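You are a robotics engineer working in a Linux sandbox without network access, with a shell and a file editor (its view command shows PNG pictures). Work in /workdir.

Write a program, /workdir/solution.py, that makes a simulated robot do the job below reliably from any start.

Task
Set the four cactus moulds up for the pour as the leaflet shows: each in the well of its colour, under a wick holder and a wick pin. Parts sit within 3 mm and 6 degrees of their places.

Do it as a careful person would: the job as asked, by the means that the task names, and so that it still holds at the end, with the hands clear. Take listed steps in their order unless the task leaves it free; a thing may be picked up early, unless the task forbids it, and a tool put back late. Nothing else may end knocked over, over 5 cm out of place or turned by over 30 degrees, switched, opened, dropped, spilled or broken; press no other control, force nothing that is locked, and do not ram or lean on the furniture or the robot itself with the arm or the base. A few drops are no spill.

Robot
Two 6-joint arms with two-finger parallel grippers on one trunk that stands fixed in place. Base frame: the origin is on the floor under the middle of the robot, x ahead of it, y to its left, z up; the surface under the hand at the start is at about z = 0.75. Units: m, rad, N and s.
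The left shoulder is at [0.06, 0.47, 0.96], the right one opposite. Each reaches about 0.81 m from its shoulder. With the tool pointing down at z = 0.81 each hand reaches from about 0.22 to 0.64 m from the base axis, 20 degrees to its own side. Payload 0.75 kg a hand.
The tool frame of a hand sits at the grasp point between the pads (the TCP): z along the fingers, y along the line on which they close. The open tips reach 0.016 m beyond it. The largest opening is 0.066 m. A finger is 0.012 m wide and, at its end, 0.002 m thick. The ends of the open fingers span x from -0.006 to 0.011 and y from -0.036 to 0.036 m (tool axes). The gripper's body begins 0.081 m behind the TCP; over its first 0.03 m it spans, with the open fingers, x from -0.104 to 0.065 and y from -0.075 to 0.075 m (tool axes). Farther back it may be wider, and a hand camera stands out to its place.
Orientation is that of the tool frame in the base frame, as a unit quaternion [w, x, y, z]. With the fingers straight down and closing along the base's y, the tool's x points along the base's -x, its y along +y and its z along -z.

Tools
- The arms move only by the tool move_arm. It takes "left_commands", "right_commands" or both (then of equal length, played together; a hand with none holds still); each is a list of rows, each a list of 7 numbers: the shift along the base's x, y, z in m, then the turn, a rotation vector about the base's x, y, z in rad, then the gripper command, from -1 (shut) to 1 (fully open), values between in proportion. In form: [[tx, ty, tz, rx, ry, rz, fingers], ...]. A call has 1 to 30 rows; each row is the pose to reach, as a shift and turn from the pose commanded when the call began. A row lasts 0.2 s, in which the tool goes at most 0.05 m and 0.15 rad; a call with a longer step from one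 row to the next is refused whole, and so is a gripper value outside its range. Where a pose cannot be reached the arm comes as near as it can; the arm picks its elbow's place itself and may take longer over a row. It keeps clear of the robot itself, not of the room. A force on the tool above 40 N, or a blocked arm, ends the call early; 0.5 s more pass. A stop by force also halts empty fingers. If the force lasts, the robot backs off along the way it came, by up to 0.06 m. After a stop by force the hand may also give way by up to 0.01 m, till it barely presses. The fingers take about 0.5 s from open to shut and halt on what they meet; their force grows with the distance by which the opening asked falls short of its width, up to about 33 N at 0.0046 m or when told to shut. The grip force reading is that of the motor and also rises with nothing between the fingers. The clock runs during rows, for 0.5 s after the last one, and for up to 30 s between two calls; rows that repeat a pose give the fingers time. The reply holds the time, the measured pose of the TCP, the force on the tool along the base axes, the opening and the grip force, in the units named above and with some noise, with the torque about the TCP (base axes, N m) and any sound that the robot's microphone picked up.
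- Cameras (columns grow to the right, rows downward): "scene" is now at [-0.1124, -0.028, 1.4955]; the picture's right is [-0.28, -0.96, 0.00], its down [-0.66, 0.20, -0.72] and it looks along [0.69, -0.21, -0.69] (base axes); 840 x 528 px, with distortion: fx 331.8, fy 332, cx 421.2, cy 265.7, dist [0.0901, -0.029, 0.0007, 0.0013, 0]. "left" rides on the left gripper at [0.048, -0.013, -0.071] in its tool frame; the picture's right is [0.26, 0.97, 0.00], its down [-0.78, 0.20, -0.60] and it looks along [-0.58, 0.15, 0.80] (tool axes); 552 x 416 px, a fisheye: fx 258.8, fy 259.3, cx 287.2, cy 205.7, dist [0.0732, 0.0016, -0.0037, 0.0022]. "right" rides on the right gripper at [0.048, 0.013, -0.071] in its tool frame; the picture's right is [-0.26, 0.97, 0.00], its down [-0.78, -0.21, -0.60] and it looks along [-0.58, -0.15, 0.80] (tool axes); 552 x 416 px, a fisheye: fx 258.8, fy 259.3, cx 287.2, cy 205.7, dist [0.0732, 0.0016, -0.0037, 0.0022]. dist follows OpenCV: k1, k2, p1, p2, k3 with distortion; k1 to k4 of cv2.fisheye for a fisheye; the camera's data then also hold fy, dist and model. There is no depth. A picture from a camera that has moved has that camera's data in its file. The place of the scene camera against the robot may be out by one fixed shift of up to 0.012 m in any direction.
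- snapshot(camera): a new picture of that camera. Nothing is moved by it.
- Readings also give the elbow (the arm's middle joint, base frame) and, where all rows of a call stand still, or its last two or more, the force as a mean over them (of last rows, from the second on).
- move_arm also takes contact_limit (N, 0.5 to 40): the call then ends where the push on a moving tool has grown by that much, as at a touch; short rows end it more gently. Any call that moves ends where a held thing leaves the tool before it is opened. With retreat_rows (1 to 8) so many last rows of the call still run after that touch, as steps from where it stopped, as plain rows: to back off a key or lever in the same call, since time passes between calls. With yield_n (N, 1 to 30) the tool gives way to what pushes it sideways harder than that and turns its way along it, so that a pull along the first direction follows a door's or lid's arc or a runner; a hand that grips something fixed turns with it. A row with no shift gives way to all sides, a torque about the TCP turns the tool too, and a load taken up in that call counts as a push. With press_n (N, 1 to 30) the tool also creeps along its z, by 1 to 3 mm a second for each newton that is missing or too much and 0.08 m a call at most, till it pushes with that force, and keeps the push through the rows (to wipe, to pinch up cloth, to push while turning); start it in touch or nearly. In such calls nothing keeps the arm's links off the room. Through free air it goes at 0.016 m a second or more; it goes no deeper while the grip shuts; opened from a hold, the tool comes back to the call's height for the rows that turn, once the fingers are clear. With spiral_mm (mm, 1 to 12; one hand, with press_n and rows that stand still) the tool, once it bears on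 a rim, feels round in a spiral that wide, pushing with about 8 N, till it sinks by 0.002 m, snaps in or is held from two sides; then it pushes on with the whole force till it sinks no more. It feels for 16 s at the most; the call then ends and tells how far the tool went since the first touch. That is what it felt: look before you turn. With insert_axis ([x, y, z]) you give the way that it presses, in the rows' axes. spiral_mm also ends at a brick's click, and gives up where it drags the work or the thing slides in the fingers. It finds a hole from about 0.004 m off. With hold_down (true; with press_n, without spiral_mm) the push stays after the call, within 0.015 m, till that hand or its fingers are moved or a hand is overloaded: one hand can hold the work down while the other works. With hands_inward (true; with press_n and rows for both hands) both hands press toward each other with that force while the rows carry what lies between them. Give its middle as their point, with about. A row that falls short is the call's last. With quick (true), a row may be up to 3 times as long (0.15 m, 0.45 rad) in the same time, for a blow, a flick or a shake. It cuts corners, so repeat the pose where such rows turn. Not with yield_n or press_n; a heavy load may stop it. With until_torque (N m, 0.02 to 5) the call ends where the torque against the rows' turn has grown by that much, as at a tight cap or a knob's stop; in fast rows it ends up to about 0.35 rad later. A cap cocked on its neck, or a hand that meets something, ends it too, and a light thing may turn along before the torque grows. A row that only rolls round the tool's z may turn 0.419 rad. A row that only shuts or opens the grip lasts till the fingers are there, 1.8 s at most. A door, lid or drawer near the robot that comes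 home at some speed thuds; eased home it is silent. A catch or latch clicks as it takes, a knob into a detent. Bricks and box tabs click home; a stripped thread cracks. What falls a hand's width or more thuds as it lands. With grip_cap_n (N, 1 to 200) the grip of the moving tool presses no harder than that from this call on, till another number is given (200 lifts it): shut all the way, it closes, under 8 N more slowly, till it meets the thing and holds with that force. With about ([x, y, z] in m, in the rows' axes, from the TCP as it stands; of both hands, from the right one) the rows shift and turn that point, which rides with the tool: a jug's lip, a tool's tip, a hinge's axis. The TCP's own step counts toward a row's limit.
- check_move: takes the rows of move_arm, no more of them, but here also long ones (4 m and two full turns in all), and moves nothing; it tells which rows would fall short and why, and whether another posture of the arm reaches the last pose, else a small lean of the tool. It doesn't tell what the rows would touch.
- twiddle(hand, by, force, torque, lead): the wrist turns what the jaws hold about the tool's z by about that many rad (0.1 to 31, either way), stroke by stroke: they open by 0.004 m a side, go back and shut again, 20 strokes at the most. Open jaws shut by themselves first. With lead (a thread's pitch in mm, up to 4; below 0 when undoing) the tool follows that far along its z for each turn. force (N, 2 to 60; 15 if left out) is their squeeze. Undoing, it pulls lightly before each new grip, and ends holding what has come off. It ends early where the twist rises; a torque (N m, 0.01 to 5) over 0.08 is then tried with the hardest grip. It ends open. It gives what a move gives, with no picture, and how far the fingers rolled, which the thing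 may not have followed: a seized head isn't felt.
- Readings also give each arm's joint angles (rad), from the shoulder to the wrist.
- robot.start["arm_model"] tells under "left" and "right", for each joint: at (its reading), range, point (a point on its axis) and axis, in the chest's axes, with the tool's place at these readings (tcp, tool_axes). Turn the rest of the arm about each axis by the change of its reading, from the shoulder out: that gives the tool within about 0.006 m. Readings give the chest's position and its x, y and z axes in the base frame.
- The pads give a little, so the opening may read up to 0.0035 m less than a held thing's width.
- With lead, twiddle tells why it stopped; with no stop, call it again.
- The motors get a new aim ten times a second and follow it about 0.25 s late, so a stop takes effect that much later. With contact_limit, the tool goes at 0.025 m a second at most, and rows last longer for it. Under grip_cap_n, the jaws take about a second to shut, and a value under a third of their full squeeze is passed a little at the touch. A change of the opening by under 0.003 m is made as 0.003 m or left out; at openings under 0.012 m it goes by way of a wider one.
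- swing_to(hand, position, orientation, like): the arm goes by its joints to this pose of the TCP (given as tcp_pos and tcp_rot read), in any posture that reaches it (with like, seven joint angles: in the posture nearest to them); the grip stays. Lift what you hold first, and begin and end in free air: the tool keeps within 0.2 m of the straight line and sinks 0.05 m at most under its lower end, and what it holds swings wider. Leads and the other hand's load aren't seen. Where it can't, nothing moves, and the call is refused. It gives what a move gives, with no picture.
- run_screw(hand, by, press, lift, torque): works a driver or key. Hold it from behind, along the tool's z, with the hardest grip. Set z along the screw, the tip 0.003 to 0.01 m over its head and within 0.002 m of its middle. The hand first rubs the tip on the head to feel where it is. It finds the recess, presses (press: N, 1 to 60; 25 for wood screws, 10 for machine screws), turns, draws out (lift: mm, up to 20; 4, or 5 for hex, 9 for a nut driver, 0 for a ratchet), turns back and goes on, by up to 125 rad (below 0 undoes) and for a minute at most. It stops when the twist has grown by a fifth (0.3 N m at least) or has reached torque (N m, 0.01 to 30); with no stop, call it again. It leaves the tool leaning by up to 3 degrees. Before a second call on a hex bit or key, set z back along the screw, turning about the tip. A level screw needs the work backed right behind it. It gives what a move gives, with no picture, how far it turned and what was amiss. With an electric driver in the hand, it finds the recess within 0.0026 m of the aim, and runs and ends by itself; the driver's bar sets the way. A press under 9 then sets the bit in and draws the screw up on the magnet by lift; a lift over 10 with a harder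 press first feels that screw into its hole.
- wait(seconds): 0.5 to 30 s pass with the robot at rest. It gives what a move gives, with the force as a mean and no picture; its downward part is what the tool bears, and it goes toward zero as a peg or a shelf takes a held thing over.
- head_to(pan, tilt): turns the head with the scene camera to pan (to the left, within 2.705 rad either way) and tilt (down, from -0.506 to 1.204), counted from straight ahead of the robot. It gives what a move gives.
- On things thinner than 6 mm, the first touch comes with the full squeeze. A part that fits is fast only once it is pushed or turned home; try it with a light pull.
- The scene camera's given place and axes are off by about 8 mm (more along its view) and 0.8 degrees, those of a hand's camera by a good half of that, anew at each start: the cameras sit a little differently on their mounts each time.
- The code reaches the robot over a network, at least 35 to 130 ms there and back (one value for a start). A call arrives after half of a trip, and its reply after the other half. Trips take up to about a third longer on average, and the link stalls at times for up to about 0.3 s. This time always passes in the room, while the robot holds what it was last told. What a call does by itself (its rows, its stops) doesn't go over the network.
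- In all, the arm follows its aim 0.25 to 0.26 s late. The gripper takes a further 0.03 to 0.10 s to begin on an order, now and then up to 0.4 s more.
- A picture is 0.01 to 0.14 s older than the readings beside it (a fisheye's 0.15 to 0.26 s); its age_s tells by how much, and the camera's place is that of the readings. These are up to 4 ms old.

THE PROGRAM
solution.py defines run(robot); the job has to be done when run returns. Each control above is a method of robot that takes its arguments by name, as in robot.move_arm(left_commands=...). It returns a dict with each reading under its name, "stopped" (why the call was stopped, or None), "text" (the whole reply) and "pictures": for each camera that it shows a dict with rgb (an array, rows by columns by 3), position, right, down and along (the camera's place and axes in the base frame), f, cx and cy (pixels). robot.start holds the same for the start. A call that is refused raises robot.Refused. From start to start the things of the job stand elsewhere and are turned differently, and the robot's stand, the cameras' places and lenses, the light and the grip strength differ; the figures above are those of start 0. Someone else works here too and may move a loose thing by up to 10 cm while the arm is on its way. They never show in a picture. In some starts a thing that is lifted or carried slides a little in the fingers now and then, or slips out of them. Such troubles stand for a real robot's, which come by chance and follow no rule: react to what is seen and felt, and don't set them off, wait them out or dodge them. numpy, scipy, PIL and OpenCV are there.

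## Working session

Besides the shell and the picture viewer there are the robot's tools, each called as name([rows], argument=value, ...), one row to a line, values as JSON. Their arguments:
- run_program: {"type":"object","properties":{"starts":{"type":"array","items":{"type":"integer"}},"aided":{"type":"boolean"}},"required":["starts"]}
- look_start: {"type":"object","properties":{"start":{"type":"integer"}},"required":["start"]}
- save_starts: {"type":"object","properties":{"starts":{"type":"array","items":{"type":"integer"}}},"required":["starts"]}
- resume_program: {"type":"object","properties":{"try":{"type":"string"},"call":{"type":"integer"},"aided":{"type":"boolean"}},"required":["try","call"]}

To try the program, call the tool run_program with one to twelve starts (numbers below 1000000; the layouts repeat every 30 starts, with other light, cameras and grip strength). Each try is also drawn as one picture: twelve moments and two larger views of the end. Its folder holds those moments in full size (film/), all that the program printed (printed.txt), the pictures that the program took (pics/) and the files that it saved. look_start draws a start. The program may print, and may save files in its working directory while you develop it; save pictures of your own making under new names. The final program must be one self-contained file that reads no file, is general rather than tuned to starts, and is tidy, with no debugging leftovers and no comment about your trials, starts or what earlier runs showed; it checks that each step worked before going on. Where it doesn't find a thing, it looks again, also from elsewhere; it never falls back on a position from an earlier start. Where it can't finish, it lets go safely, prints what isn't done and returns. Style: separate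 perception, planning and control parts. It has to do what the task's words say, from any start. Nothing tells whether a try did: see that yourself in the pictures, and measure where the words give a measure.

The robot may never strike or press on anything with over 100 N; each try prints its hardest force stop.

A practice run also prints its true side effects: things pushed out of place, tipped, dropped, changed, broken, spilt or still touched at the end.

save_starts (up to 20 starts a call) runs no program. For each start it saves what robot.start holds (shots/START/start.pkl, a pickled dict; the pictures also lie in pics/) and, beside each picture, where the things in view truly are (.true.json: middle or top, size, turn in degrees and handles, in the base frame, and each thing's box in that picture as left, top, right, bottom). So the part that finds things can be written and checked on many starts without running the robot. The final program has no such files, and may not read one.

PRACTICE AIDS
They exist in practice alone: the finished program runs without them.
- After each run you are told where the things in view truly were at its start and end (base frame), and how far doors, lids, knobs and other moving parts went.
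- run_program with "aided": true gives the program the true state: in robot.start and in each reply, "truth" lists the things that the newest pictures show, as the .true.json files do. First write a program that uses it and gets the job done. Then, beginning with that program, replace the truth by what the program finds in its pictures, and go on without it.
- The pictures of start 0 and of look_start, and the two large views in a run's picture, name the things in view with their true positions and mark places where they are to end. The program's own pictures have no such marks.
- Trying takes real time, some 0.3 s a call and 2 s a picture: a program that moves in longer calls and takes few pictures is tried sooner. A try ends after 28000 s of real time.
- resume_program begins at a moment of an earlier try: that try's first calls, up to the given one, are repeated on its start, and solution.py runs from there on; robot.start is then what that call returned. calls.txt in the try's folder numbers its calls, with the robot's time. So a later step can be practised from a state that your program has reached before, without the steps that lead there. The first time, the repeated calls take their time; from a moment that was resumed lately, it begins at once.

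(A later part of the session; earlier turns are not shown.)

```bash
cd /workdir; cat src/00_* src/10_* src/20_*
```

```text
"""Sets four cactus moulds up for the pour: mould, wick holder and wick pin at each well.

Parts of the file:
  geometry    poses and rotations
  shapes      what the kit and the fingers look like
  perception  cameras, fitting shapes to pictures, finding things
  planning    the arm's kinematics, choice of hand and grasp
  control     moving a soft arm exactly
  the job     pick, place, check, and what to do after a mishap

A pose is a 4x4 matrix.  A small change of a pose is [turn, shift] in its own axes.
Lengths are in metres and angles in radians.
"""
from collections import Counter, namedtuple
from itertools import product

import cv2
import numpy as np
from scipy.linalg import block_diag
from scipy.spatial import ConvexHull
from scipy.spatial.transform import Rotation

# ============================================================================ geometry

MM = 1e-3
DEG = np.pi / 180
X, Y, Z = np.eye(3)


def turn(vector):
    """The rotation matrix of a rotation vector."""
    return cv2.Rodrigues(np.asarray(vector, float))[0]


def turn_vector(matrix):
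    return Rotation.from_matrix(matrix).as_rotvec()


def pose(rotation=None, position=(0, 0, 0)):
    T = np.eye(4)
    T[:3, 3] = position
    if rotation is not None:
        T[:3, :3] = rotation
    return T


def inverse(T):
    return pose(T[:3, :3].T, -T[:3, :3].T @ T[:3, 3])


def transform(T, points):
    return np.asarray(points) @ T[:3, :3].T + T[:3, 3]


def nudged(T, change):
    return T @ pose(turn(change[:3]), change[3:])


def change_between(A, B):
    """The change that takes pose A to pose B."""
    D = inverse(A) @ B
    return np.r_[turn_vector(D[:3, :3]), D[:3, 3]]


def shifted(T, shift):
    """The pose T moved along the axes of the frame it is given in."""
    return pose(T[:3, :3], T[:3, 3] + shift)


def adjoint(T):
    """Takes a change given in the axes of T to the frame that T is given in."""
    R = T[:3, :3]
    return np.block([[R, np.zeros((3, 3))], [np.cross(T[:3, 3], R.T).T, R]])


def reframed(doubt, T):
    """A covariance given in the axes of T, in the frame that T is given in."""
    return adjoint(T) @ doubt @ adjoint(T).T


def unit(v):
    return v / np.maximum(np.linalg.norm(v, axis=-1, keepdims=True), 1e-12)


def angle_between(a, b):
    return float(np.arccos(np.clip(unit(a) @ unit(b), -1, 1)))


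def heading(direction):
    return float(np.arctan2(direction[1], direction[0]))


def towards(direction):
    """The least rotation that takes z to this direction."""
    return turn(unit(np.cross(Z, direction) + 1e-9 * X) * angle_between(Z, direction))


def spin(angle):
    return pose(turn(Z * angle))


def spread(turns, shifts):
    """A covariance of a pose from standard deviations in degrees and millimetres."""
    return np.diag(np.r_[np.broadcast_to(turns, 3) * DEG, np.broadcast_to(shifts, 3) * MM] ** 2)


# ============================================================================== shapes
# A shape has its origin in the middle of its foot, with z up.  It gives
#   edges(eye)  the edges that show from a viewpoint
#   solids      convex bodies that hide what lies behind them
#   pieces      the corners of convex bodies that a hand must keep clear of
#   points      points on its outline, to search for it by
#   probe       how far to either side of that outline its colour and the ground's are looked for

COLOURS = ("purple", "yellow", "blue", "pink")
RGB = {
    "wood": (170, 115, 75), "wood side": (85, 55, 32), "post": (225, 170, 115),
    "post side": (135, 88, 48), "brass": (170, 100, 25), "board": (140, 138, 138),
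    "border": (215, 180, 130), "white": (208, 198, 188), "white side": (125, 118, 108),
    "holder": (225, 172, 100), "hole": (95, 58, 35), "black": (45, 40, 42), "shadow": (90, 88, 88),
    "purple ring": (170, 120, 190), "yellow ring": (228, 198, 92),
    "blue ring": (155, 185, 220), "pink ring": (245, 162, 178),
    "purple": (135, 88, 165), "yellow": (205, 172, 48), "blue": (85, 135, 178), "pink": (205, 105, 135),
}
GROUNDS = ("board", "shadow", "wood", "white")
DARK_FLOOR = 15.0           # added to a pixel's value before it is used in a ratio

# point, tangent, outward direction, expected colour step outward (zero: any), weight in a fit, and how sure it is to show
Edges = namedtuple("Edges", "point tangent outward step weight sure")


def log_colour(name):
    return np.log(np.array(RGB[name]) + DARK_FLOOR)


def colour_step(inner, outer):
    return log_colour(outer) - log_colour(inner)


def hue_step(inner, outer):
    """A colour step without its brightness, which shading makes unreliable."""
    step = colour_step(inner, outer)
    return step - step.mean()


def make_edges(point, tangent, outward, step, weight=1.0):
    shape = np.shape(point)
    return Edges(np.asarray(point), np.broadcast_to(tangent, shape), np.broadcast_to(outward, shape),
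                 np.broadcast_to(step, shape), np.broadcast_to(weight, shape[:1]), np.ones(shape[0]))


def join(parts):
    return Edges(*(np.concatenate(column) for column in zip(*parts)))


def select(edges, which):
    return Edges(*(column[which] for column in edges))


def moved_edges(edges, T):
    R = T[:3, :3]
    return edges._replace(point=transform(T, edges.point), tangent=edges.tangent @ R.T, outward=edges.outward @ R.T)


def line(a, b, count, outward, step, weight=1.0):
    a, b = np.array(a, float), np.array(b, float)
    along = (np.arange(count)[:, None] + 0.5) / count
    return make_edges(a + (b - a) * along, unit(b - a), np.array(outward, float), step, weight)


def spokes(count, first=0.0, last=2 * np.pi):
    angle = first + (last - first) * (np.arange(count) + 0.5) / count
    return np.stack([np.cos(angle), np.sin(angle), 0 * angle], 1)


def circle(centre, radius, count, step, weight=1.0, first=0.0, last=2 * np.pi):
    out = spokes(count, first, last)
    return make_edges(np.array(centre) + radius * out, np.cross(Z, out), out, step, weight)


def rod_sides(foot, radius, low, high, count, eye, step, weight=1.0):
    """The two outlines of an upright rod, as seen from eye."""
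    foot = np.array([foot[0], foot[1], 0.0])
    towards = (eye - foot) * [1, 1, 0]
    cosine = radius / max(np.linalg.norm(towards), 1.01 * radius)
    towards = unit(towards)
    parts = []
    for side in (-1, 1):
        out = towards * cosine + side * np.cross(Z, towards) * np.sqrt(1 - cosine ** 2)
        parts.append(line(foot + radius * out + Z * low, foot + radius * out + Z * high, count, out, step, weight))
    return join(parts)


def box_top(centre, half, height, inset, pitch, eye, to_side, to_ground, weight=1.0):
    """The rim of a box's top.  A rim whose side face shows only as a sliver is left out."""
    centre, parts = np.array(centre, float), []
    for axis in (0, 1):
        along, reach = np.eye(3)[1 - axis], half[1 - axis] - inset
        for side in (-1, 1):
            out = side * np.eye(3)[axis]
            middle = centre + out * half[axis]
            rim = line(middle - along * reach, middle + along * reach, max(2, int(2 * reach / pitch)), out, to_ground, weight)
            sight = eye - rim.point
            side_angle = height * (sight @ out) / np.sum(sight ** 2, 1)
            rim = rim._replace(step=np.where(side_angle[:, None] > 0, to_side, to_ground))
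            parts.append(select(rim, (side_angle < 0) | (side_angle > 0.012)))
    return join(parts)


def outline(points, eye, count, step, weight=1.0):
    """The outline of the convex body round these points, as seen from eye."""
    axis = unit(points.mean(0) - eye)
    across = unit(np.cross(axis, np.eye(3)[np.argmin(np.abs(axis))]))
    plane = np.array([across, np.cross(axis, across)])
    flat = (points - eye) @ plane.T / ((points - eye) @ axis)[:, None]
    corner = ConvexHull(flat).vertices
    after = np.roll(corner, -1)
    sides = flat[after] - flat[corner]
    length = np.linalg.norm(sides, axis=1)
    ends = np.cumsum(length)
    at = (np.arange(count) + 0.5) / count * ends[-1]
    k = np.searchsorted(ends, at)
    share = ((at - ends[k]) / length[k] + 1)[:, None]
    first, second = points[corner[k]], points[after[k]]
    outward = unit(sides[k] @ [[0, -1], [1, 0]]) @ plane
    return make_edges(first + share * (second - first), unit(second - first), outward, step, weight)


def lathe(profile, count=36):
    """Points on a body of revolution with this list of (radius, height)."""
    return np.vstack([radius * spokes(count) + Z * height for radius, height in profile])


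def solid(points):
    """The faces (normal, offset) of the convex body round these points."""
    return np.unique(np.round(ConvexHull(points).equations, 7), axis=0)


def filled(corners, counts):
    """A grid of points in a body whose eight corners are listed like those of a box."""
    points = np.reshape(corners, (2, 2, 2, 3))
    for axis, count in enumerate(counts):
        share = np.linspace(0, 1, count)
        points = np.moveaxis(np.tensordot(np.stack([1 - share, share], 1), points, (1, axis)), 0, axis)
    return points.reshape(-1, 3)


def box_corners(centre, half_x, half_y, low, high):
    return np.array([[centre[0] + i * half_x, centre[1] + j * half_y, z]
                     for i in (-1, 1) for j in (-1, 1) for z in (low, high)])


class Stand:
    """The wooden stand: four wells along y, each ringed in its colour, between two posts with pegs."""
    HALF = (53.8 * MM, 164.9 * MM)
    TOP, WELL, WELL_FLOOR, POST_TOP, PEG_TOP = 22.4 * MM, 26.5 * MM, 8 * MM, 49 * MM, 60 * MM
    RING, POST_X, POST_HALF, PEG = (28.13 * MM, 31.8 * MM), 41 * MM, 6.85 * MM, 1.73 * MM
    WELL_Y = dict(zip(COLOURS, (-120 * MM, -40 * MM, 40 * MM, 120 * MM)))
    colour, probe = "wood", 12 * MM

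    def __init__(self):
        self.posts = [(side * self.POST_X, y) for y in self.WELL_Y.values() for side in (-1, 1)]
        self.points = box_corners((0, 0), *self.HALF, 0, self.TOP - 0.5 * MM)
        blocks = [self.points] + [box_corners(post, 7 * MM, 7 * MM, 0, self.POST_TOP - 0.3 * MM) for post in self.posts]
        self.solids = [solid(block) for block in blocks]
        self.pieces = blocks + [box_corners(post, self.PEG, self.PEG, 0, self.PEG_TOP) for post in self.posts]
        self.pits = [self.WELL * spokes(24) + [0, y, self.WELL_FLOOR] for y in self.WELL_Y.values()]

    def edges(self, eye):
        parts = [box_top((0, 0, self.TOP - 0.4 * MM), self.HALF, self.TOP, 8 * MM, 7 * MM, eye,
                         colour_step("wood", "wood side"), hue_step("wood", "board"), 0.4)]
        for colour, y in self.WELL_Y.items():
            step = colour_step("wood", colour + " ring")
            parts.append(circle((0, y, self.TOP), self.RING[0], 40, step))
            parts.append(circle((0, y, self.TOP), self.RING[1], 40, -step))
        for post in self.posts:
            parts.append(box_top((*post, self.POST_TOP), (self.POST_HALF,) * 2, self.POST_TOP - self.TOP, 1 * MM,
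                                 2.9 * MM, eye, colour_step("post", "post side"), colour_step("post", "wood")))
            parts.append(rod_sides(post, self.PEG, self.POST_TOP + 2 * MM, self.PEG_TOP - 3 * MM, 3, eye,
                                   colour_step("brass", "post"), 0.7))
        return join(parts)


class Board:
    """The board under the kit, with its border, the holders' rails and the pins' block.  Its origin is on its face."""
    HALF, BORDER, THICKNESS = (130 * MM, 360 * MM), 3.7 * MM, 9 * MM
    STAND = (60 * MM, 0, 0)
    RAILS = ((25 * MM, -270 * MM), (95 * MM, -270 * MM))
    RAIL_HALF, RAIL_TOP = (3.9 * MM, 75 * MM), 12 * MM
    BLOCK, BLOCK_HALF, BLOCK_TOP = (-70 * MM, -245 * MM), (11.9 * MM, 90 * MM), 47 * MM
    BLOCK_HOLES = np.array([[-70, -170 - 50 * k, 47] for k in range(4)]) * MM
    probe = 12 * MM

    def __init__(self):
        self.solids = [solid(box_corners(self.BLOCK, *self.BLOCK_HALF, 0, self.BLOCK_TOP - 0.3 * MM))]
        self.pieces = [box_corners((0, 0), *self.HALF, -self.THICKNESS, 0),
                       box_corners(self.BLOCK, *self.BLOCK_HALF, 0, self.BLOCK_TOP)]
        self.pieces += [box_corners(rail, *self.RAIL_HALF, 0, self.RAIL_TOP) for rail in self.RAILS]
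        self.pits = [box_corners(hole, 2 * MM, 2 * MM, 0, 0) for hole in self.BLOCK_HOLES]

    def edges(self, eye):
        step = colour_step("board", "border")
        inner = np.array(self.HALF) - self.BORDER
        to_side, to_board = colour_step("white", "white side"), colour_step("white", "board")
        parts = []
        for half, sign in ((inner, 1), (self.HALF, -1)):
            for axis in (0, 1):
                along = np.eye(3)[1 - axis] * (half[1 - axis] - 15 * MM)
                for side in (-1, 1):
                    out = side * np.eye(3)[axis]
                    middle = out * half[axis]
                    parts.append(line(middle - along, middle + along, (60, 24)[axis], out, sign * step, 0.7))
        for rail in self.RAILS:
            parts.append(box_top((*rail, self.RAIL_TOP), self.RAIL_HALF, self.RAIL_TOP, 1.5 * MM, 5 * MM, eye,
                                 to_side, to_board, 0.7))
        parts.append(box_top((*self.BLOCK, self.BLOCK_TOP), self.BLOCK_HALF, self.BLOCK_TOP, 3 * MM, 4.5 * MM, eye,
                             to_side, to_board))
        return join(parts)


class Mould:
    """A ribbed barrel with a star-shaped mouth."""
    WIDTH, HEIGHT = 51 * MM, 40 * MM
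    PROFILE = ((24.1 * MM, 0), (25.4 * MM, 7 * MM), (25.35 * MM, 32 * MM), (23.1 * MM, 40 * MM))
    SYMMETRY, STAR = 16, (20 * MM, 14.5 * MM)
    probe, middle = 6 * MM, Z * 20 * MM

    def __init__(self, colour, squash=np.eye(3)):
        self.colour = colour
        self.points = lathe(self.PROFILE) @ squash
        self.solids = [solid(lathe([(23.5 * MM, 2 * MM), (23.5 * MM, 39 * MM)], 12) @ squash)]
        self.pieces = [self.points]
        half = np.pi / self.SYMMETRY
        corners = spokes(2 * self.SYMMETRY, -half / 2, 2 * np.pi - half / 2) * np.tile(self.STAR, self.SYMMETRY)[:, None]
        corners = (corners + Z * self.HEIGHT) @ squash
        self.star = join([line(a + 0.2 * (b - a), a + 0.8 * (b - a), 2, unit(np.cross(b - a, Z)), np.full(3, 0.7))
                          for a, b in zip(corners, np.roll(corners, -1, 0))])

    def squeezed(self, direction, width):
        """This mould as it looks when pressed to that width along that direction."""
        return Mould(self.colour, np.eye(3) - np.outer(direction, direction) * max(1 - width / self.WIDTH, 0))

    def edges(self, eye):
        body = outline(self.points, eye, 70, 0, 0.6)
        return join([body, self.star]) if unit(eye - Z * self.HEIGHT)[2] > 0.3 else body


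class Holder:
    """A flat stick along x with round ends, chamfered edges and three countersunk holes."""
    LENGTH, WIDTH, HEIGHT, CHAMFER, SYMMETRY = 111.8 * MM, 13.8 * MM, 5 * MM, 0.8 * MM, 2
    HOLES = ((-41 * MM, 3.47 * MM), (0.0, 2.95 * MM), (41 * MM, 3.47 * MM))
    colour, probe, middle = "holder", 4 * MM, Z * 2.5 * MM

    def __init__(self):
        self.solids = [solid(box_corners((0, 0), 52 * MM, 6.3 * MM, 0.7 * MM, self.HEIGHT - 0.3 * MM))]
< truncated lines 356-471 >
...pixels > margin) & (pixels < self.size - 1 - margin), -1)
        if self.fisheye:
            inside &= np.linalg.norm(pixels - self.size / 2, axis=-1) < 0.5 * self.size[0]
        return inside

    def sample(self, pixels, image=None):
        """The picture's values at these pixels."""
        flat = np.asarray(pixels, np.float32).reshape(-1, 2)
        grid = np.resize(flat, (len(flat) // 1024 + 1, 1024, 2))
        values = cv2.remap(self.image if image is None else image, grid, None, cv2.INTER_LINEAR, borderMode=cv2.BORDER_REPLICATE)
        return values.reshape(-1, 3)[:len(flat)].reshape(np.shape(pixels)[:-1] + (3,))


# a picture, its camera's true pose, what rides before that camera, the share of each body's edges that matched,
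# and the bodies that should show plainly but don't
Sight = namedtuple("Sight", "view camera riders shares absent", defaults=((), None, ()))


def log_pixels(sight, points):
    """The log colours that a picture has at these points, and whether each point is in the picture."""
    pixels = sight.view.project(transform(inverse(sight.camera), points))
    return np.log(sight.view.sample(pixels) + DARK_FLOOR), sight.view.shows(pixels)


class Body:
    """A shape at a pose; doubt is the covariance of that pose, or None where it counts as known."""

    def __init__(self, shape, at, doubt=None):
        self.shape, self.at, self.doubt = shape, at, doubt


def carried(bodies, T):
    """These bodies, given in the frame T, in the frame that T is given in."""
    return [Body(body.shape, T @ body.at) for body in bodies]


def hidden(points, eye, bodies):
    """Which points a solid of these bodies hides from eye."""
    result = np.zeros(len(points), bool)
    for body in bodies:
        back = inverse(body.at)
        start = transform(back, points)
        way = transform(back, eye) - start
        for faces in body.shape.solids:
            height, rate = start @ faces[:, :3].T + faces[:, 3], way @ faces[:, :3].T
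            crossing = -height / np.where(np.abs(rate) < 1e-12, 1e-12, rate)
            enter = np.where(rate < 0, crossing, 0).max(1)
            leave = np.where(rate >= 0, crossing, 1).min(1)
            result |= np.maximum(enter, 0) < np.minimum(leave, 1)
    return result


def covered(sight, points, bodies):
    """Which points the hand or one of these bodies hides in a picture."""
    everything = list(bodies) + carried(sight.riders, sight.camera)
    return hidden(points.reshape(-1, 3), sight.camera[:3, 3], everything).reshape(points.shape[:-1])


def blockers_in(sight, bodies):
    return carried(bodies, inverse(sight.camera)) + list(sight.riders)


def visible_edges(view, camera, body, others, clearance=1.2 * MM):
    """The edges of a body, in its own frame, that lie in the picture with nothing before or close beside them."""
    eye = camera[:3, 3]
    edges = body.shape.edges(transform(inverse(body.at), eye))
    edges = select(edges, view.shows(view.project(transform(inverse(camera) @ body.at, edges.point))))
    placed = moved_edges(edges, body.at)
    others = [other for other in others if other is not body]
    beside = np.vstack([placed.point + side * clearance * placed.outward for side in (-1, 1)])
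    blocked = hidden(beside, eye, others).reshape(2, -1).any(0)
    if not isinstance(body.shape, Fingers):
        blocked |= hidden(placed.point + 0.3 * MM * placed.outward, eye, [body])
    return select(edges, ~blocked)


def edge_pixels(view, seen):
    """Pixels, outward picture normals and pixel slopes of edges given in the camera's frame."""
    slopes = view.slopes(seen.point)
    tangent = unit(np.einsum("nij,nj->ni", slopes, seen.tangent))
    normal = tangent @ [[0, -1], [1, 0]]
    normal *= np.sign(np.einsum("ni,nij,nj->n", normal, slopes, seen.outward) + 1e-9)[:, None]
    return view.project(seen.point), normal, slopes


def search_edges(view, pixels, normals, steps, reach):
    """How far along its normal each edge truly lies, in pixels, and whether it was found."""
    offsets = np.arange(-reach - 1.5, reach + 1.51, 0.5)
    across = pixels[:, None] + offsets[:, None] * normals[:, None]
    along = (normals @ [[0, 1], [-1, 0]])[:, None]
    profile = sum(view.sample(across + k * along) for k in (-1, 0, 1)) / 3
    rise = profile[:, 4:] - profile[:, :-4]
    level = (profile[:, 4:] + profile[:, :-4]) / 2 + DARK_FLOOR
    expected = unit(steps)[:, None]
    free = ~steps.any(1)[:, None]

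    def strength(gradient):
        match = np.sum(gradient * expected, 2)
        rest = gradient - match[..., None] * expected
        rest = np.linalg.norm(rest - rest.mean(2, keepdims=True), axis=2)
        return np.where(free, np.linalg.norm(gradient, axis=2), match - 0.5 * rest)

    offsets, rows = offsets[2:-2], np.arange(len(pixels))
    score = strength(rise / level)
    peak = (score[:, 1:-1] >= score[:, :-2]) & (score[:, 1:-1] >= score[:, 2:])
    full = np.where(free[:, 0], 0.3, 0.45 * np.linalg.norm(steps, axis=1))[:, None]
    merit = peak * np.minimum(score[:, 1:-1] / full, 1) * np.exp(-0.4 * (offsets[1:-1] / reach) ** 2)
    best = np.argmax(merit, 1) + 1
    found = peak[rows, best - 1] & (score[rows, best] > np.maximum(0.2 * full[:, 0], 0.04))
    even = rise / level[rows, best][:, None]
    even = np.where(free, np.linalg.norm(even, axis=2), np.sum(even * expected, 2))
    near = np.clip(best[:, None] + [-1, 0, 1], 1, even.shape[1] - 2)
    best = near[rows, np.argmax(even[rows[:, None], near], 1)]
    before, top, after = (even[rows, best + k] for k in (-1, 0, 1))
    fraction = np.clip(0.5 * (before - after) / np.minimum(before - 2 * top + after, -1e-9), -1, 1)
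    return offsets[best] + 0.5 * fraction, found


# camera pose and its covariance; per body: pose, covariance, plain edges matched and looked for, and how closely all match
Fit = namedtuple("Fit", "camera doubt bodies")
BodyFit = namedtuple("BodyFit", "at doubt matched sought score")
PIXEL_NOISE = 0.6


def fit(view, camera, doubt, bodies, blockers=(), first=None, reaches=(6, 4, 2.5, 1.5, 1.5)):
    """Adjusts the camera (if doubt is given) and each doubtful body till their edges lie on the picture's.

    The given poses are the prior.  first maps "camera" or a body to another pose to begin from.
    blockers only hide things; they are given in the camera's frame.
    """
    first = first or {}
    priors = [camera] + [body.at for body in bodies]
    doubts = [doubt] + [body.doubt for body in bodies]
    now = [first.get("camera", camera)] + [first.get(body, body.at) for body in bodies]
    free = [k for k, d in enumerate(doubts) if d is not None]
    place = {k: slice(6 * i, 6 * i + 6) for i, k in enumerate(free)}
    stiffness = np.zeros((6 * len(free),) * 2)
    for k in free:
        stiffness[place[k], place[k]] = np.linalg.inv(doubts[k])

    for round_, reach in enumerate(reaches):
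        if round_ % 2 == 0:
            placed = [Body(body.shape, at) for body, at in zip(bodies, now[1:])]
            edges = [visible_edges(view, now[0], body, placed + carried(blockers, now[0])) for body in placed]
        owner = np.repeat(np.arange(1, len(now)), [len(e.point) for e in edges])
        if not len(owner):
            return Fit(now[0], doubt, [BodyFit(body.at, body.doubt, 0, 0, 0) for body in bodies])
        relative = [inverse(now[0]) @ at for at in now]
        seen = join([moved_edges(e, T) for e, T in zip(edges, relative[1:])])
        pixels, normals, slopes = edge_pixels(view, seen)
        offset, found = search_edges(view, pixels, normals, seen.step, reach)
        pull = np.einsum("ni,nij->nj", normals, slopes)
        lever = np.hstack([np.cross(seen.point, pull), pull])
        jacobian = np.zeros((len(owner), len(stiffness)))
        for k in free:
            if k == 0:
                jacobian[:, place[k]] = -lever
            else:
                jacobian[owner == k, place[k]] = lever[owner == k] @ adjoint(relative[k])
        strayed = np.concatenate([change_between(priors[k], now[k]) for k in free] + [[]])
        change = np.zeros(len(stiffness))
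        for scale in (0.8 * reach, 0.5 * reach, 0.3 * reach, 0.3 * reach):
            weight = found * seen.weight ** 2 / (1 + ((offset - jacobian @ change) / scale) ** 2) ** 2 / PIXEL_NOISE ** 2
            information = jacobian.T @ (jacobian * weight[:, None]) + stiffness
            change = np.linalg.solve(information, jacobian.T @ (weight * offset) - stiffness @ strayed)
        for k in free:
            now[k] = nudged(now[k], change[place[k]])

    miss = np.where(found, np.abs(offset - jacobian @ change), np.inf)
    score = seen.weight * (np.exp(-0.5 * (miss / PIXEL_NOISE) ** 2) - 0.35)
    judged = owner * (np.abs(np.sum(pull * seen.outward, 1)) >= view.plain)
    covariance = np.linalg.inv(information)
    after = [covariance[place[k], place[k]] if k in place else None for k in range(len(now))]
    return Fit(now[0], after[0], [BodyFit(now[k], after[k], seen.sure[(judged == k) & (miss < 1)].sum(), seen.sure[judged == k].sum(),
                                          score[owner == k].sum()) for k in range(1, len(now))])


def rough_changes(view, seen, to_camera, doubt, count=3, limit=76):
    """Likely changes of a pose whose doubt is too wide for fit, best first.

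    seen are the edges in the camera's frame; to_camera takes a change of that pose to their motion in this frame.
    """
    if len(seen.point) < 8:
        return [np.zeros(6)]
    rng = np.random.default_rng(0)
    seen = select(seen, rng.permutation(len(seen.point))[:220])
    pixels, normals, slopes = edge_pixels(view, seen)
    motion = np.concatenate([np.cross(seen.point[:, None], slopes), slopes], 2) @ to_camera
    radius = int(np.clip(3 * np.sqrt(np.einsum("nij,jk,nik->n", motion, doubt, motion).max()), 12, limit) / 2)
    logs = np.log(cv2.GaussianBlur(view.image, (0, 0), 0.8) + DARK_FLOOR)
    rises = np.concatenate(np.gradient(logs, axis=(1, 0)), 2)
    rises = np.pad(rises, ((2 * radius + 2,) * 2, (2 * radius + 2,) * 2, (0, 0)))
    maps = np.empty((len(pixels), 2 * radius + 1, 2 * radius + 1), np.float32)
    for k, (u, v) in enumerate(np.round(pixels).astype(int) + 2):
        patch = rises[v:v + 4 * radius + 1, u:u + 4 * radius + 1]
        step = seen.step[k] if seen.step[k].any() else np.full(3, 0.3)
        match = patch @ np.outer(normals[k], step / (0.2 * step @ step)).astype(np.float32).ravel()
        match = np.clip(match if seen.step[k].any() else np.abs(match), 0, 1)
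        near = 0.5 * cv2.dilate(match, np.ones((3, 3))) + 0.5 * cv2.dilate(match, np.ones((7, 7)))
        maps[k] = near[::2, ::2]
    stiffness = np.linalg.inv(doubt)
    moves = (motion / 2).reshape(-1, 6).T.astype(np.float32)

    def merit(changes):
        cell = np.clip(changes.astype(np.float32) @ moves + (radius + 0.5), 0, 2 * radius).astype(np.int32)
        support = maps[np.arange(len(maps)), cell[:, 1::2], cell[:, ::2]].mean(1)
        return support - 0.004 * np.sum((changes @ stiffness) * changes, 1)

    metric = np.einsum("nij,nik->jk", motion, motion) / len(motion)

    def best_few(changes, keep, apart):
        order = changes[np.argsort(-merit(changes))[:600]]
        kept = []
        while len(order) and len(kept) < keep:
            kept.append(order[0])
            gap = order - order[0]
            order = order[np.sum((gap @ metric) * gap, 1) > apart ** 2]
        return np.array(kept)

    changes = rng.standard_normal((12000, 6)) @ np.linalg.cholesky(doubt).T * 1.2
    for keep, pixels_off in ((40, 4.0), (20, 2.5), (10, 1.2)):
        kept = best_few(changes, keep, pixels_off)
        jitter = np.linalg.cholesky(np.linalg.inv(metric / pixels_off ** 2 + 2 * stiffness))
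        changes = np.vstack([kept, np.repeat(kept, 100, 0) + rng.standard_normal((100 * len(kept), 6)) @ jitter.T * 0.7])
    return list(best_few(changes, count, 4.0))


def share_matched(fits):
    return sum(f.matched for f in fits) / max(sum(f.sought for f in fits), 1)


def locate_camera(view, camera, doubt, bodies, blockers=()):
    """Fits a camera whose pose may be well off, trying the likely rough poses in turn."""
    everything = list(bodies) + carried(blockers, camera)
    seen = join([moved_edges(visible_edges(view, camera, body, everything), inverse(camera) @ body.at) for body in bodies])
    best = None
    for change in rough_changes(view, seen, -np.eye(6), doubt):
        result = fit(view, camera, doubt, bodies, blockers, {"camera": nudged(camera, change)})
        if best is None or sum(f.matched for f in result.bodies) > sum(f.matched for f in best.bodies):
            best = result
        if share_matched(best.bodies) > 0.7:
            break
    return best


def locate_swung(view, camera, body, pivot, blockers):
    """Fits a body that may have swung far about the y axis of the pivot frame, which is given in its own."""
    def fitted(angle):
        at = body.at @ pivot @ pose(turn(Y * angle)) @ inverse(pivot)
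        doubt = reframed(spread([0.15, 1.2, 0.15], [1, 0.08, 1]), pivot)
        return fit(view, camera, None, [Body(body.shape, at, doubt)], blockers, None, (2.5, 1.5, 1.5)).bodies[0]

    return max((fitted(angle) for angle in np.arange(-24, 25, 2) * DEG), key=lambda result: result.score)


def locate_body(view, camera, body, blockers=()):
    """Fits one body whose pose may be well off, from a known camera pose."""
    def fitted(change):
        return fit(view, camera, None, [body], blockers, {body: nudged(body.at, change)}, reaches).bodies[0]

    relative = inverse(camera) @ body.at
    reaches = np.clip(body.shape.probe * view.focal[0] / np.linalg.norm(relative[:3, 3]), 1.5, (4, 3, 2, 1.5, 1.5))
    best = fitted(np.zeros(6))
    if share_matched([best]) > 0.75:
        return best
    seen = moved_edges(visible_edges(view, camera, body, carried(blockers, camera)), relative)
    return max([best] + [fitted(change) for change in rough_changes(view, seen, adjoint(relative), body.doubt)],
               key=lambda result: result.matched)


def locate_in_all(sights, body, others):
    """Fits one body to one picture after the other; the fit counts the edges of all, and each has to bear it out."""
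    for sight in sights:
        result = locate_body(sight.view, sight.camera, body, blockers_in(sight, others))
        body = Body(body.shape, result.at, result.doubt + reframed(spread(1, 0.7), pose(None, body.shape.middle)))
    if len(sights) == 1:
        return result
    body.doubt = reframed(spread(0.3, 0.4), pose(None, body.shape.middle))
    fits = [fit(sight.view, sight.camera, None, [body], blockers_in(sight, others), None, (1.5, 1.5)).bodies[0] for sight in sights]
    borne_out = all(one.matched >= 0.35 * one.sought - 3 for one in fits)
    return BodyFit(result.at, result.doubt, borne_out * sum(one.matched for one in fits), sum(one.sought for one in fits),
                   sum(one.score for one in fits))
```

```bash
cd /workdir; sed -n 245,320p src/10_*; sed -n 1,45p src/20_*
```

```text
    LENGTH, WIDTH, HEIGHT, CHAMFER, SYMMETRY = 111.8 * MM, 13.8 * MM, 5 * MM, 0.8 * MM, 2
    HOLES = ((-41 * MM, 3.47 * MM), (0.0, 2.95 * MM), (41 * MM, 3.47 * MM))
    colour, probe, middle = "holder", 4 * MM, Z * 2.5 * MM

    def __init__(self):
        self.solids = [solid(box_corners((0, 0), 52 * MM, 6.3 * MM, 0.7 * MM, self.HEIGHT - 0.3 * MM))]
        disc = lathe(((self.WIDTH / 2, 0), (self.WIDTH / 2, self.HEIGHT)), 12)
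        self.points = np.vstack([disc + X * x for x in np.linspace(-0.5, 0.5, 15) * (self.LENGTH - self.WIDTH)])
        self.pieces = [self.points]
        top, straight, rim = self.HEIGHT, (self.LENGTH - self.WIDTH) / 2, []
        for side in (-1, 1):
            y, first = side * self.WIDTH / 2, -side * np.pi / 2
            rim.append(line((-straight, y, top), (straight, y, top), 18, side * Y, 0, 0.5))
            rim.append(circle((side * straight, 0, top), self.WIDTH / 2, 8, 0, 0.7, first, first + np.pi))
        self.rim = join(rim)
        self.holes = join([circle((x, 0, top), radius, 16, colour_step("hole", "holder"), 1.3) for x, radius in self.HOLES])

    def edges(self, eye):
        """The rim is the outline, except where a side shows: there it lies somewhere on the way down to that darker side."""
        rim, chamfer = self.rim, self.CHAMFER
        facing = np.sum(unit(eye - rim.point) * rim.outward, 1)[:, None]
        cases = [facing > 0.25, facing > 0, facing > -0.7]
        inward = np.select(cases, [chamfer / 2, chamfer / 4, 0], chamfer)
        down = np.select(cases, [chamfer / 2, self.HEIGHT / 2, chamfer], 0)
        rim = rim._replace(point=rim.point - inward * rim.outward - down * Z, weight=rim.weight * (1 - 0.4 * cases[1][:, 0]),
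                           step=cases[0] * np.array([-0.5, -0.5, -0.4]))
        return join([rim, self.holes])


class Pin:
    """A pointed steel shaft under a black head.  Its origin is the tip."""
    WIDTH, HEIGHT, SHAFT, SYMMETRY = 14 * MM, 60 * MM, 44 * MM, 24
    HEAD = ((5 * MM, SHAFT), (7 * MM, 46 * MM), (7 * MM, 58 * MM), (5.05 * MM, HEIGHT))
    RADIUS, POINT = 1.25 * MM, 4 * MM
    colour, probe, middle = "black", 4 * MM, Z * 52 * MM

    def __init__(self, held=False):
        self.shaft_sure = 1 if held else 0.2        # steel hardly shows on the grey board
        self.points = lathe(self.HEAD, 24)
        self.solids = [solid(lathe(((6.4 * MM, 45.5 * MM), (6.4 * MM, 58.5 * MM)), 12))]
        self.pieces = [self.points, lathe([(self.RADIUS, z) for z in np.linspace(0, self.SHAFT, 8)], 4)]
        self.cone = lathe(((0.55 * MM, 0), (self.RADIUS, self.POINT), (self.RADIUS, 2 * self.POINT)), 12)

    def edges(self, eye):
        point, low, high = outline(self.cone, eye, 16, 0, 1.2), 1.2 * self.POINT, self.SHAFT - 8 * MM
        count = int(angle_between(eye - Z * low, eye - Z * high) / 0.008) + 2       # the longer it looks, the more it counts
        shaft = join([rod_sides((0, 0), self.RADIUS, low, high, count, eye, 0, 0.7), select(point, point.point[:, 2] < 0.9 * self.POINT)])
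        return join([outline(self.points, eye, 28, colour_step("black", "white side")), shaft._replace(sure=shaft.sure * self.shaft_sure)])


class Fingers:
    """The two fingers at some opening, in the tool frame."""
    TIP, TIP_HALF_WIDTH, WIDEST = np.array([2.5, 0, 16]) * MM, 5.5 * MM, 66 * MM
    WEDGE = np.array([[-1.2, 0, 16], [7, 0, 16], [-1.2, 2, 16], [8.4, 2, 16], [-29, 7.7, -60], [27, 8.2, -60],
                      [-25, 35, -60], [23.5, 35, -60]]) * MM
    KNUCKLE = np.array([[x, y, z] for x, z in ((18, -27), (28, -38), (31, -50), (28, -65), (0, -65))
                        for y in (0.11 * (16 - z), 35)]) * MM

    def __init__(self, width):
        self.width = width
        self.solids = [solid(self.placed(part, side)) for side in (-1, 1) for part in (self.WEDGE, self.KNUCKLE)]

    def placed(self, points, side):
        return (points + Y * self.width / 2) * [1, side, 1]

    def edges(self, eye):
        lines = (((9.06, 3.42, 12.72), (14.09, 14.55, -12.7), 12, (1, 1, 0)),
                 ((4.6, 0, 16), (0.2, 0, 16.05), 5, (0, 0, 1)),
                 ((-2.7, 0.32, 12), (-20.8, 5.37, -37.3), 14, (-1, -1, 0)))
        return join([line(*self.placed(np.array([a, b]) * MM, side), count, np.array(outward) * [1, side, 1],
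                          colour_step("black", "board")) for side in (-1, 1) for a, b, count, outward in lines])

    def skin(self):
        """Points all over both fingers."""
        points = np.vstack([filled(self.WEDGE, (12, 3, 4)), self.KNUCKLE])
        return np.vstack([self.placed(points, side) for side in (-1, 1)])

# ========================================================================== perception

TABLE = 0.75
BOARD = TABLE + Board.THICKNESS
HEAD_DOUBT, STILL_DOUBT = spread(0.8, 10), spread(0.1, 1)       # of the head camera, before and after its first fit


class View:
    """One picture, with the lens that took it and the pose that the robot read for it."""

    def __init__(self, picture):
        self.rgb = np.asarray(picture["rgb"])
        self.image = cv2.GaussianBlur(self.rgb.astype(np.float32), (0, 0), 0.7)
        self.size = np.array(self.rgb.shape[1::-1])
        self.focal = np.array([picture["f"], picture.get("fy", picture["f"])])
        self.centre = np.array([picture["cx"], picture["cy"]])
        self.lens = np.r_[np.array(picture.get("dist", ()), float), np.zeros(5)]
        self.fisheye = picture.get("model") == "fisheye"
        self.plain = 0.55 / MM if self.fisheye else 0       # pixels per metre from which on an edge has to show
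        axes = np.array([picture["right"], picture["down"], picture["along"]]).T
        self.read = pose(Rotation.from_matrix(axes).as_matrix(), picture["position"])

    def project(self, points):
        """Pixels of points that are given in the camera's frame."""
        k = self.lens
        if self.fisheye:
            r = np.maximum(np.hypot(points[..., 0], points[..., 1]), 1e-12)
            angle = np.minimum(np.arctan2(r, points[..., 2]), 1.6)
            q = angle ** 2
            flat = points[..., :2] * (angle * (1 + q * (k[0] + q * (k[1] + q * (k[2] + q * k[3])))) / r)[..., None]
        else:
            x, y = np.moveaxis(points[..., :2] / np.maximum(points[..., 2:], 1e-3), -1, 0)
            q = np.minimum(x * x + y * y, 2.5)
            gain = 1 + q * (k[0] + q * (k[1] + q * k[4]))
            flat = np.stack([x * gain + 2 * k[2] * x * y + k[3] * (q + 2 * x * x),
                             y * gain + k[2] * (q + 2 * y * y) + 2 * k[3] * x * y], -1)
        return flat * self.focal + self.centre

    def slopes(self, points):
        """How the pixels of these points move with the points, (n, 2, 3)."""
        here = self.project(points)
        return np.stack([(self.project(points + 1e-5 * axis) - here) / 1e-5 for axis in np.eye(3)], -1)

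    def shows(self, pixels, margin=4):
```

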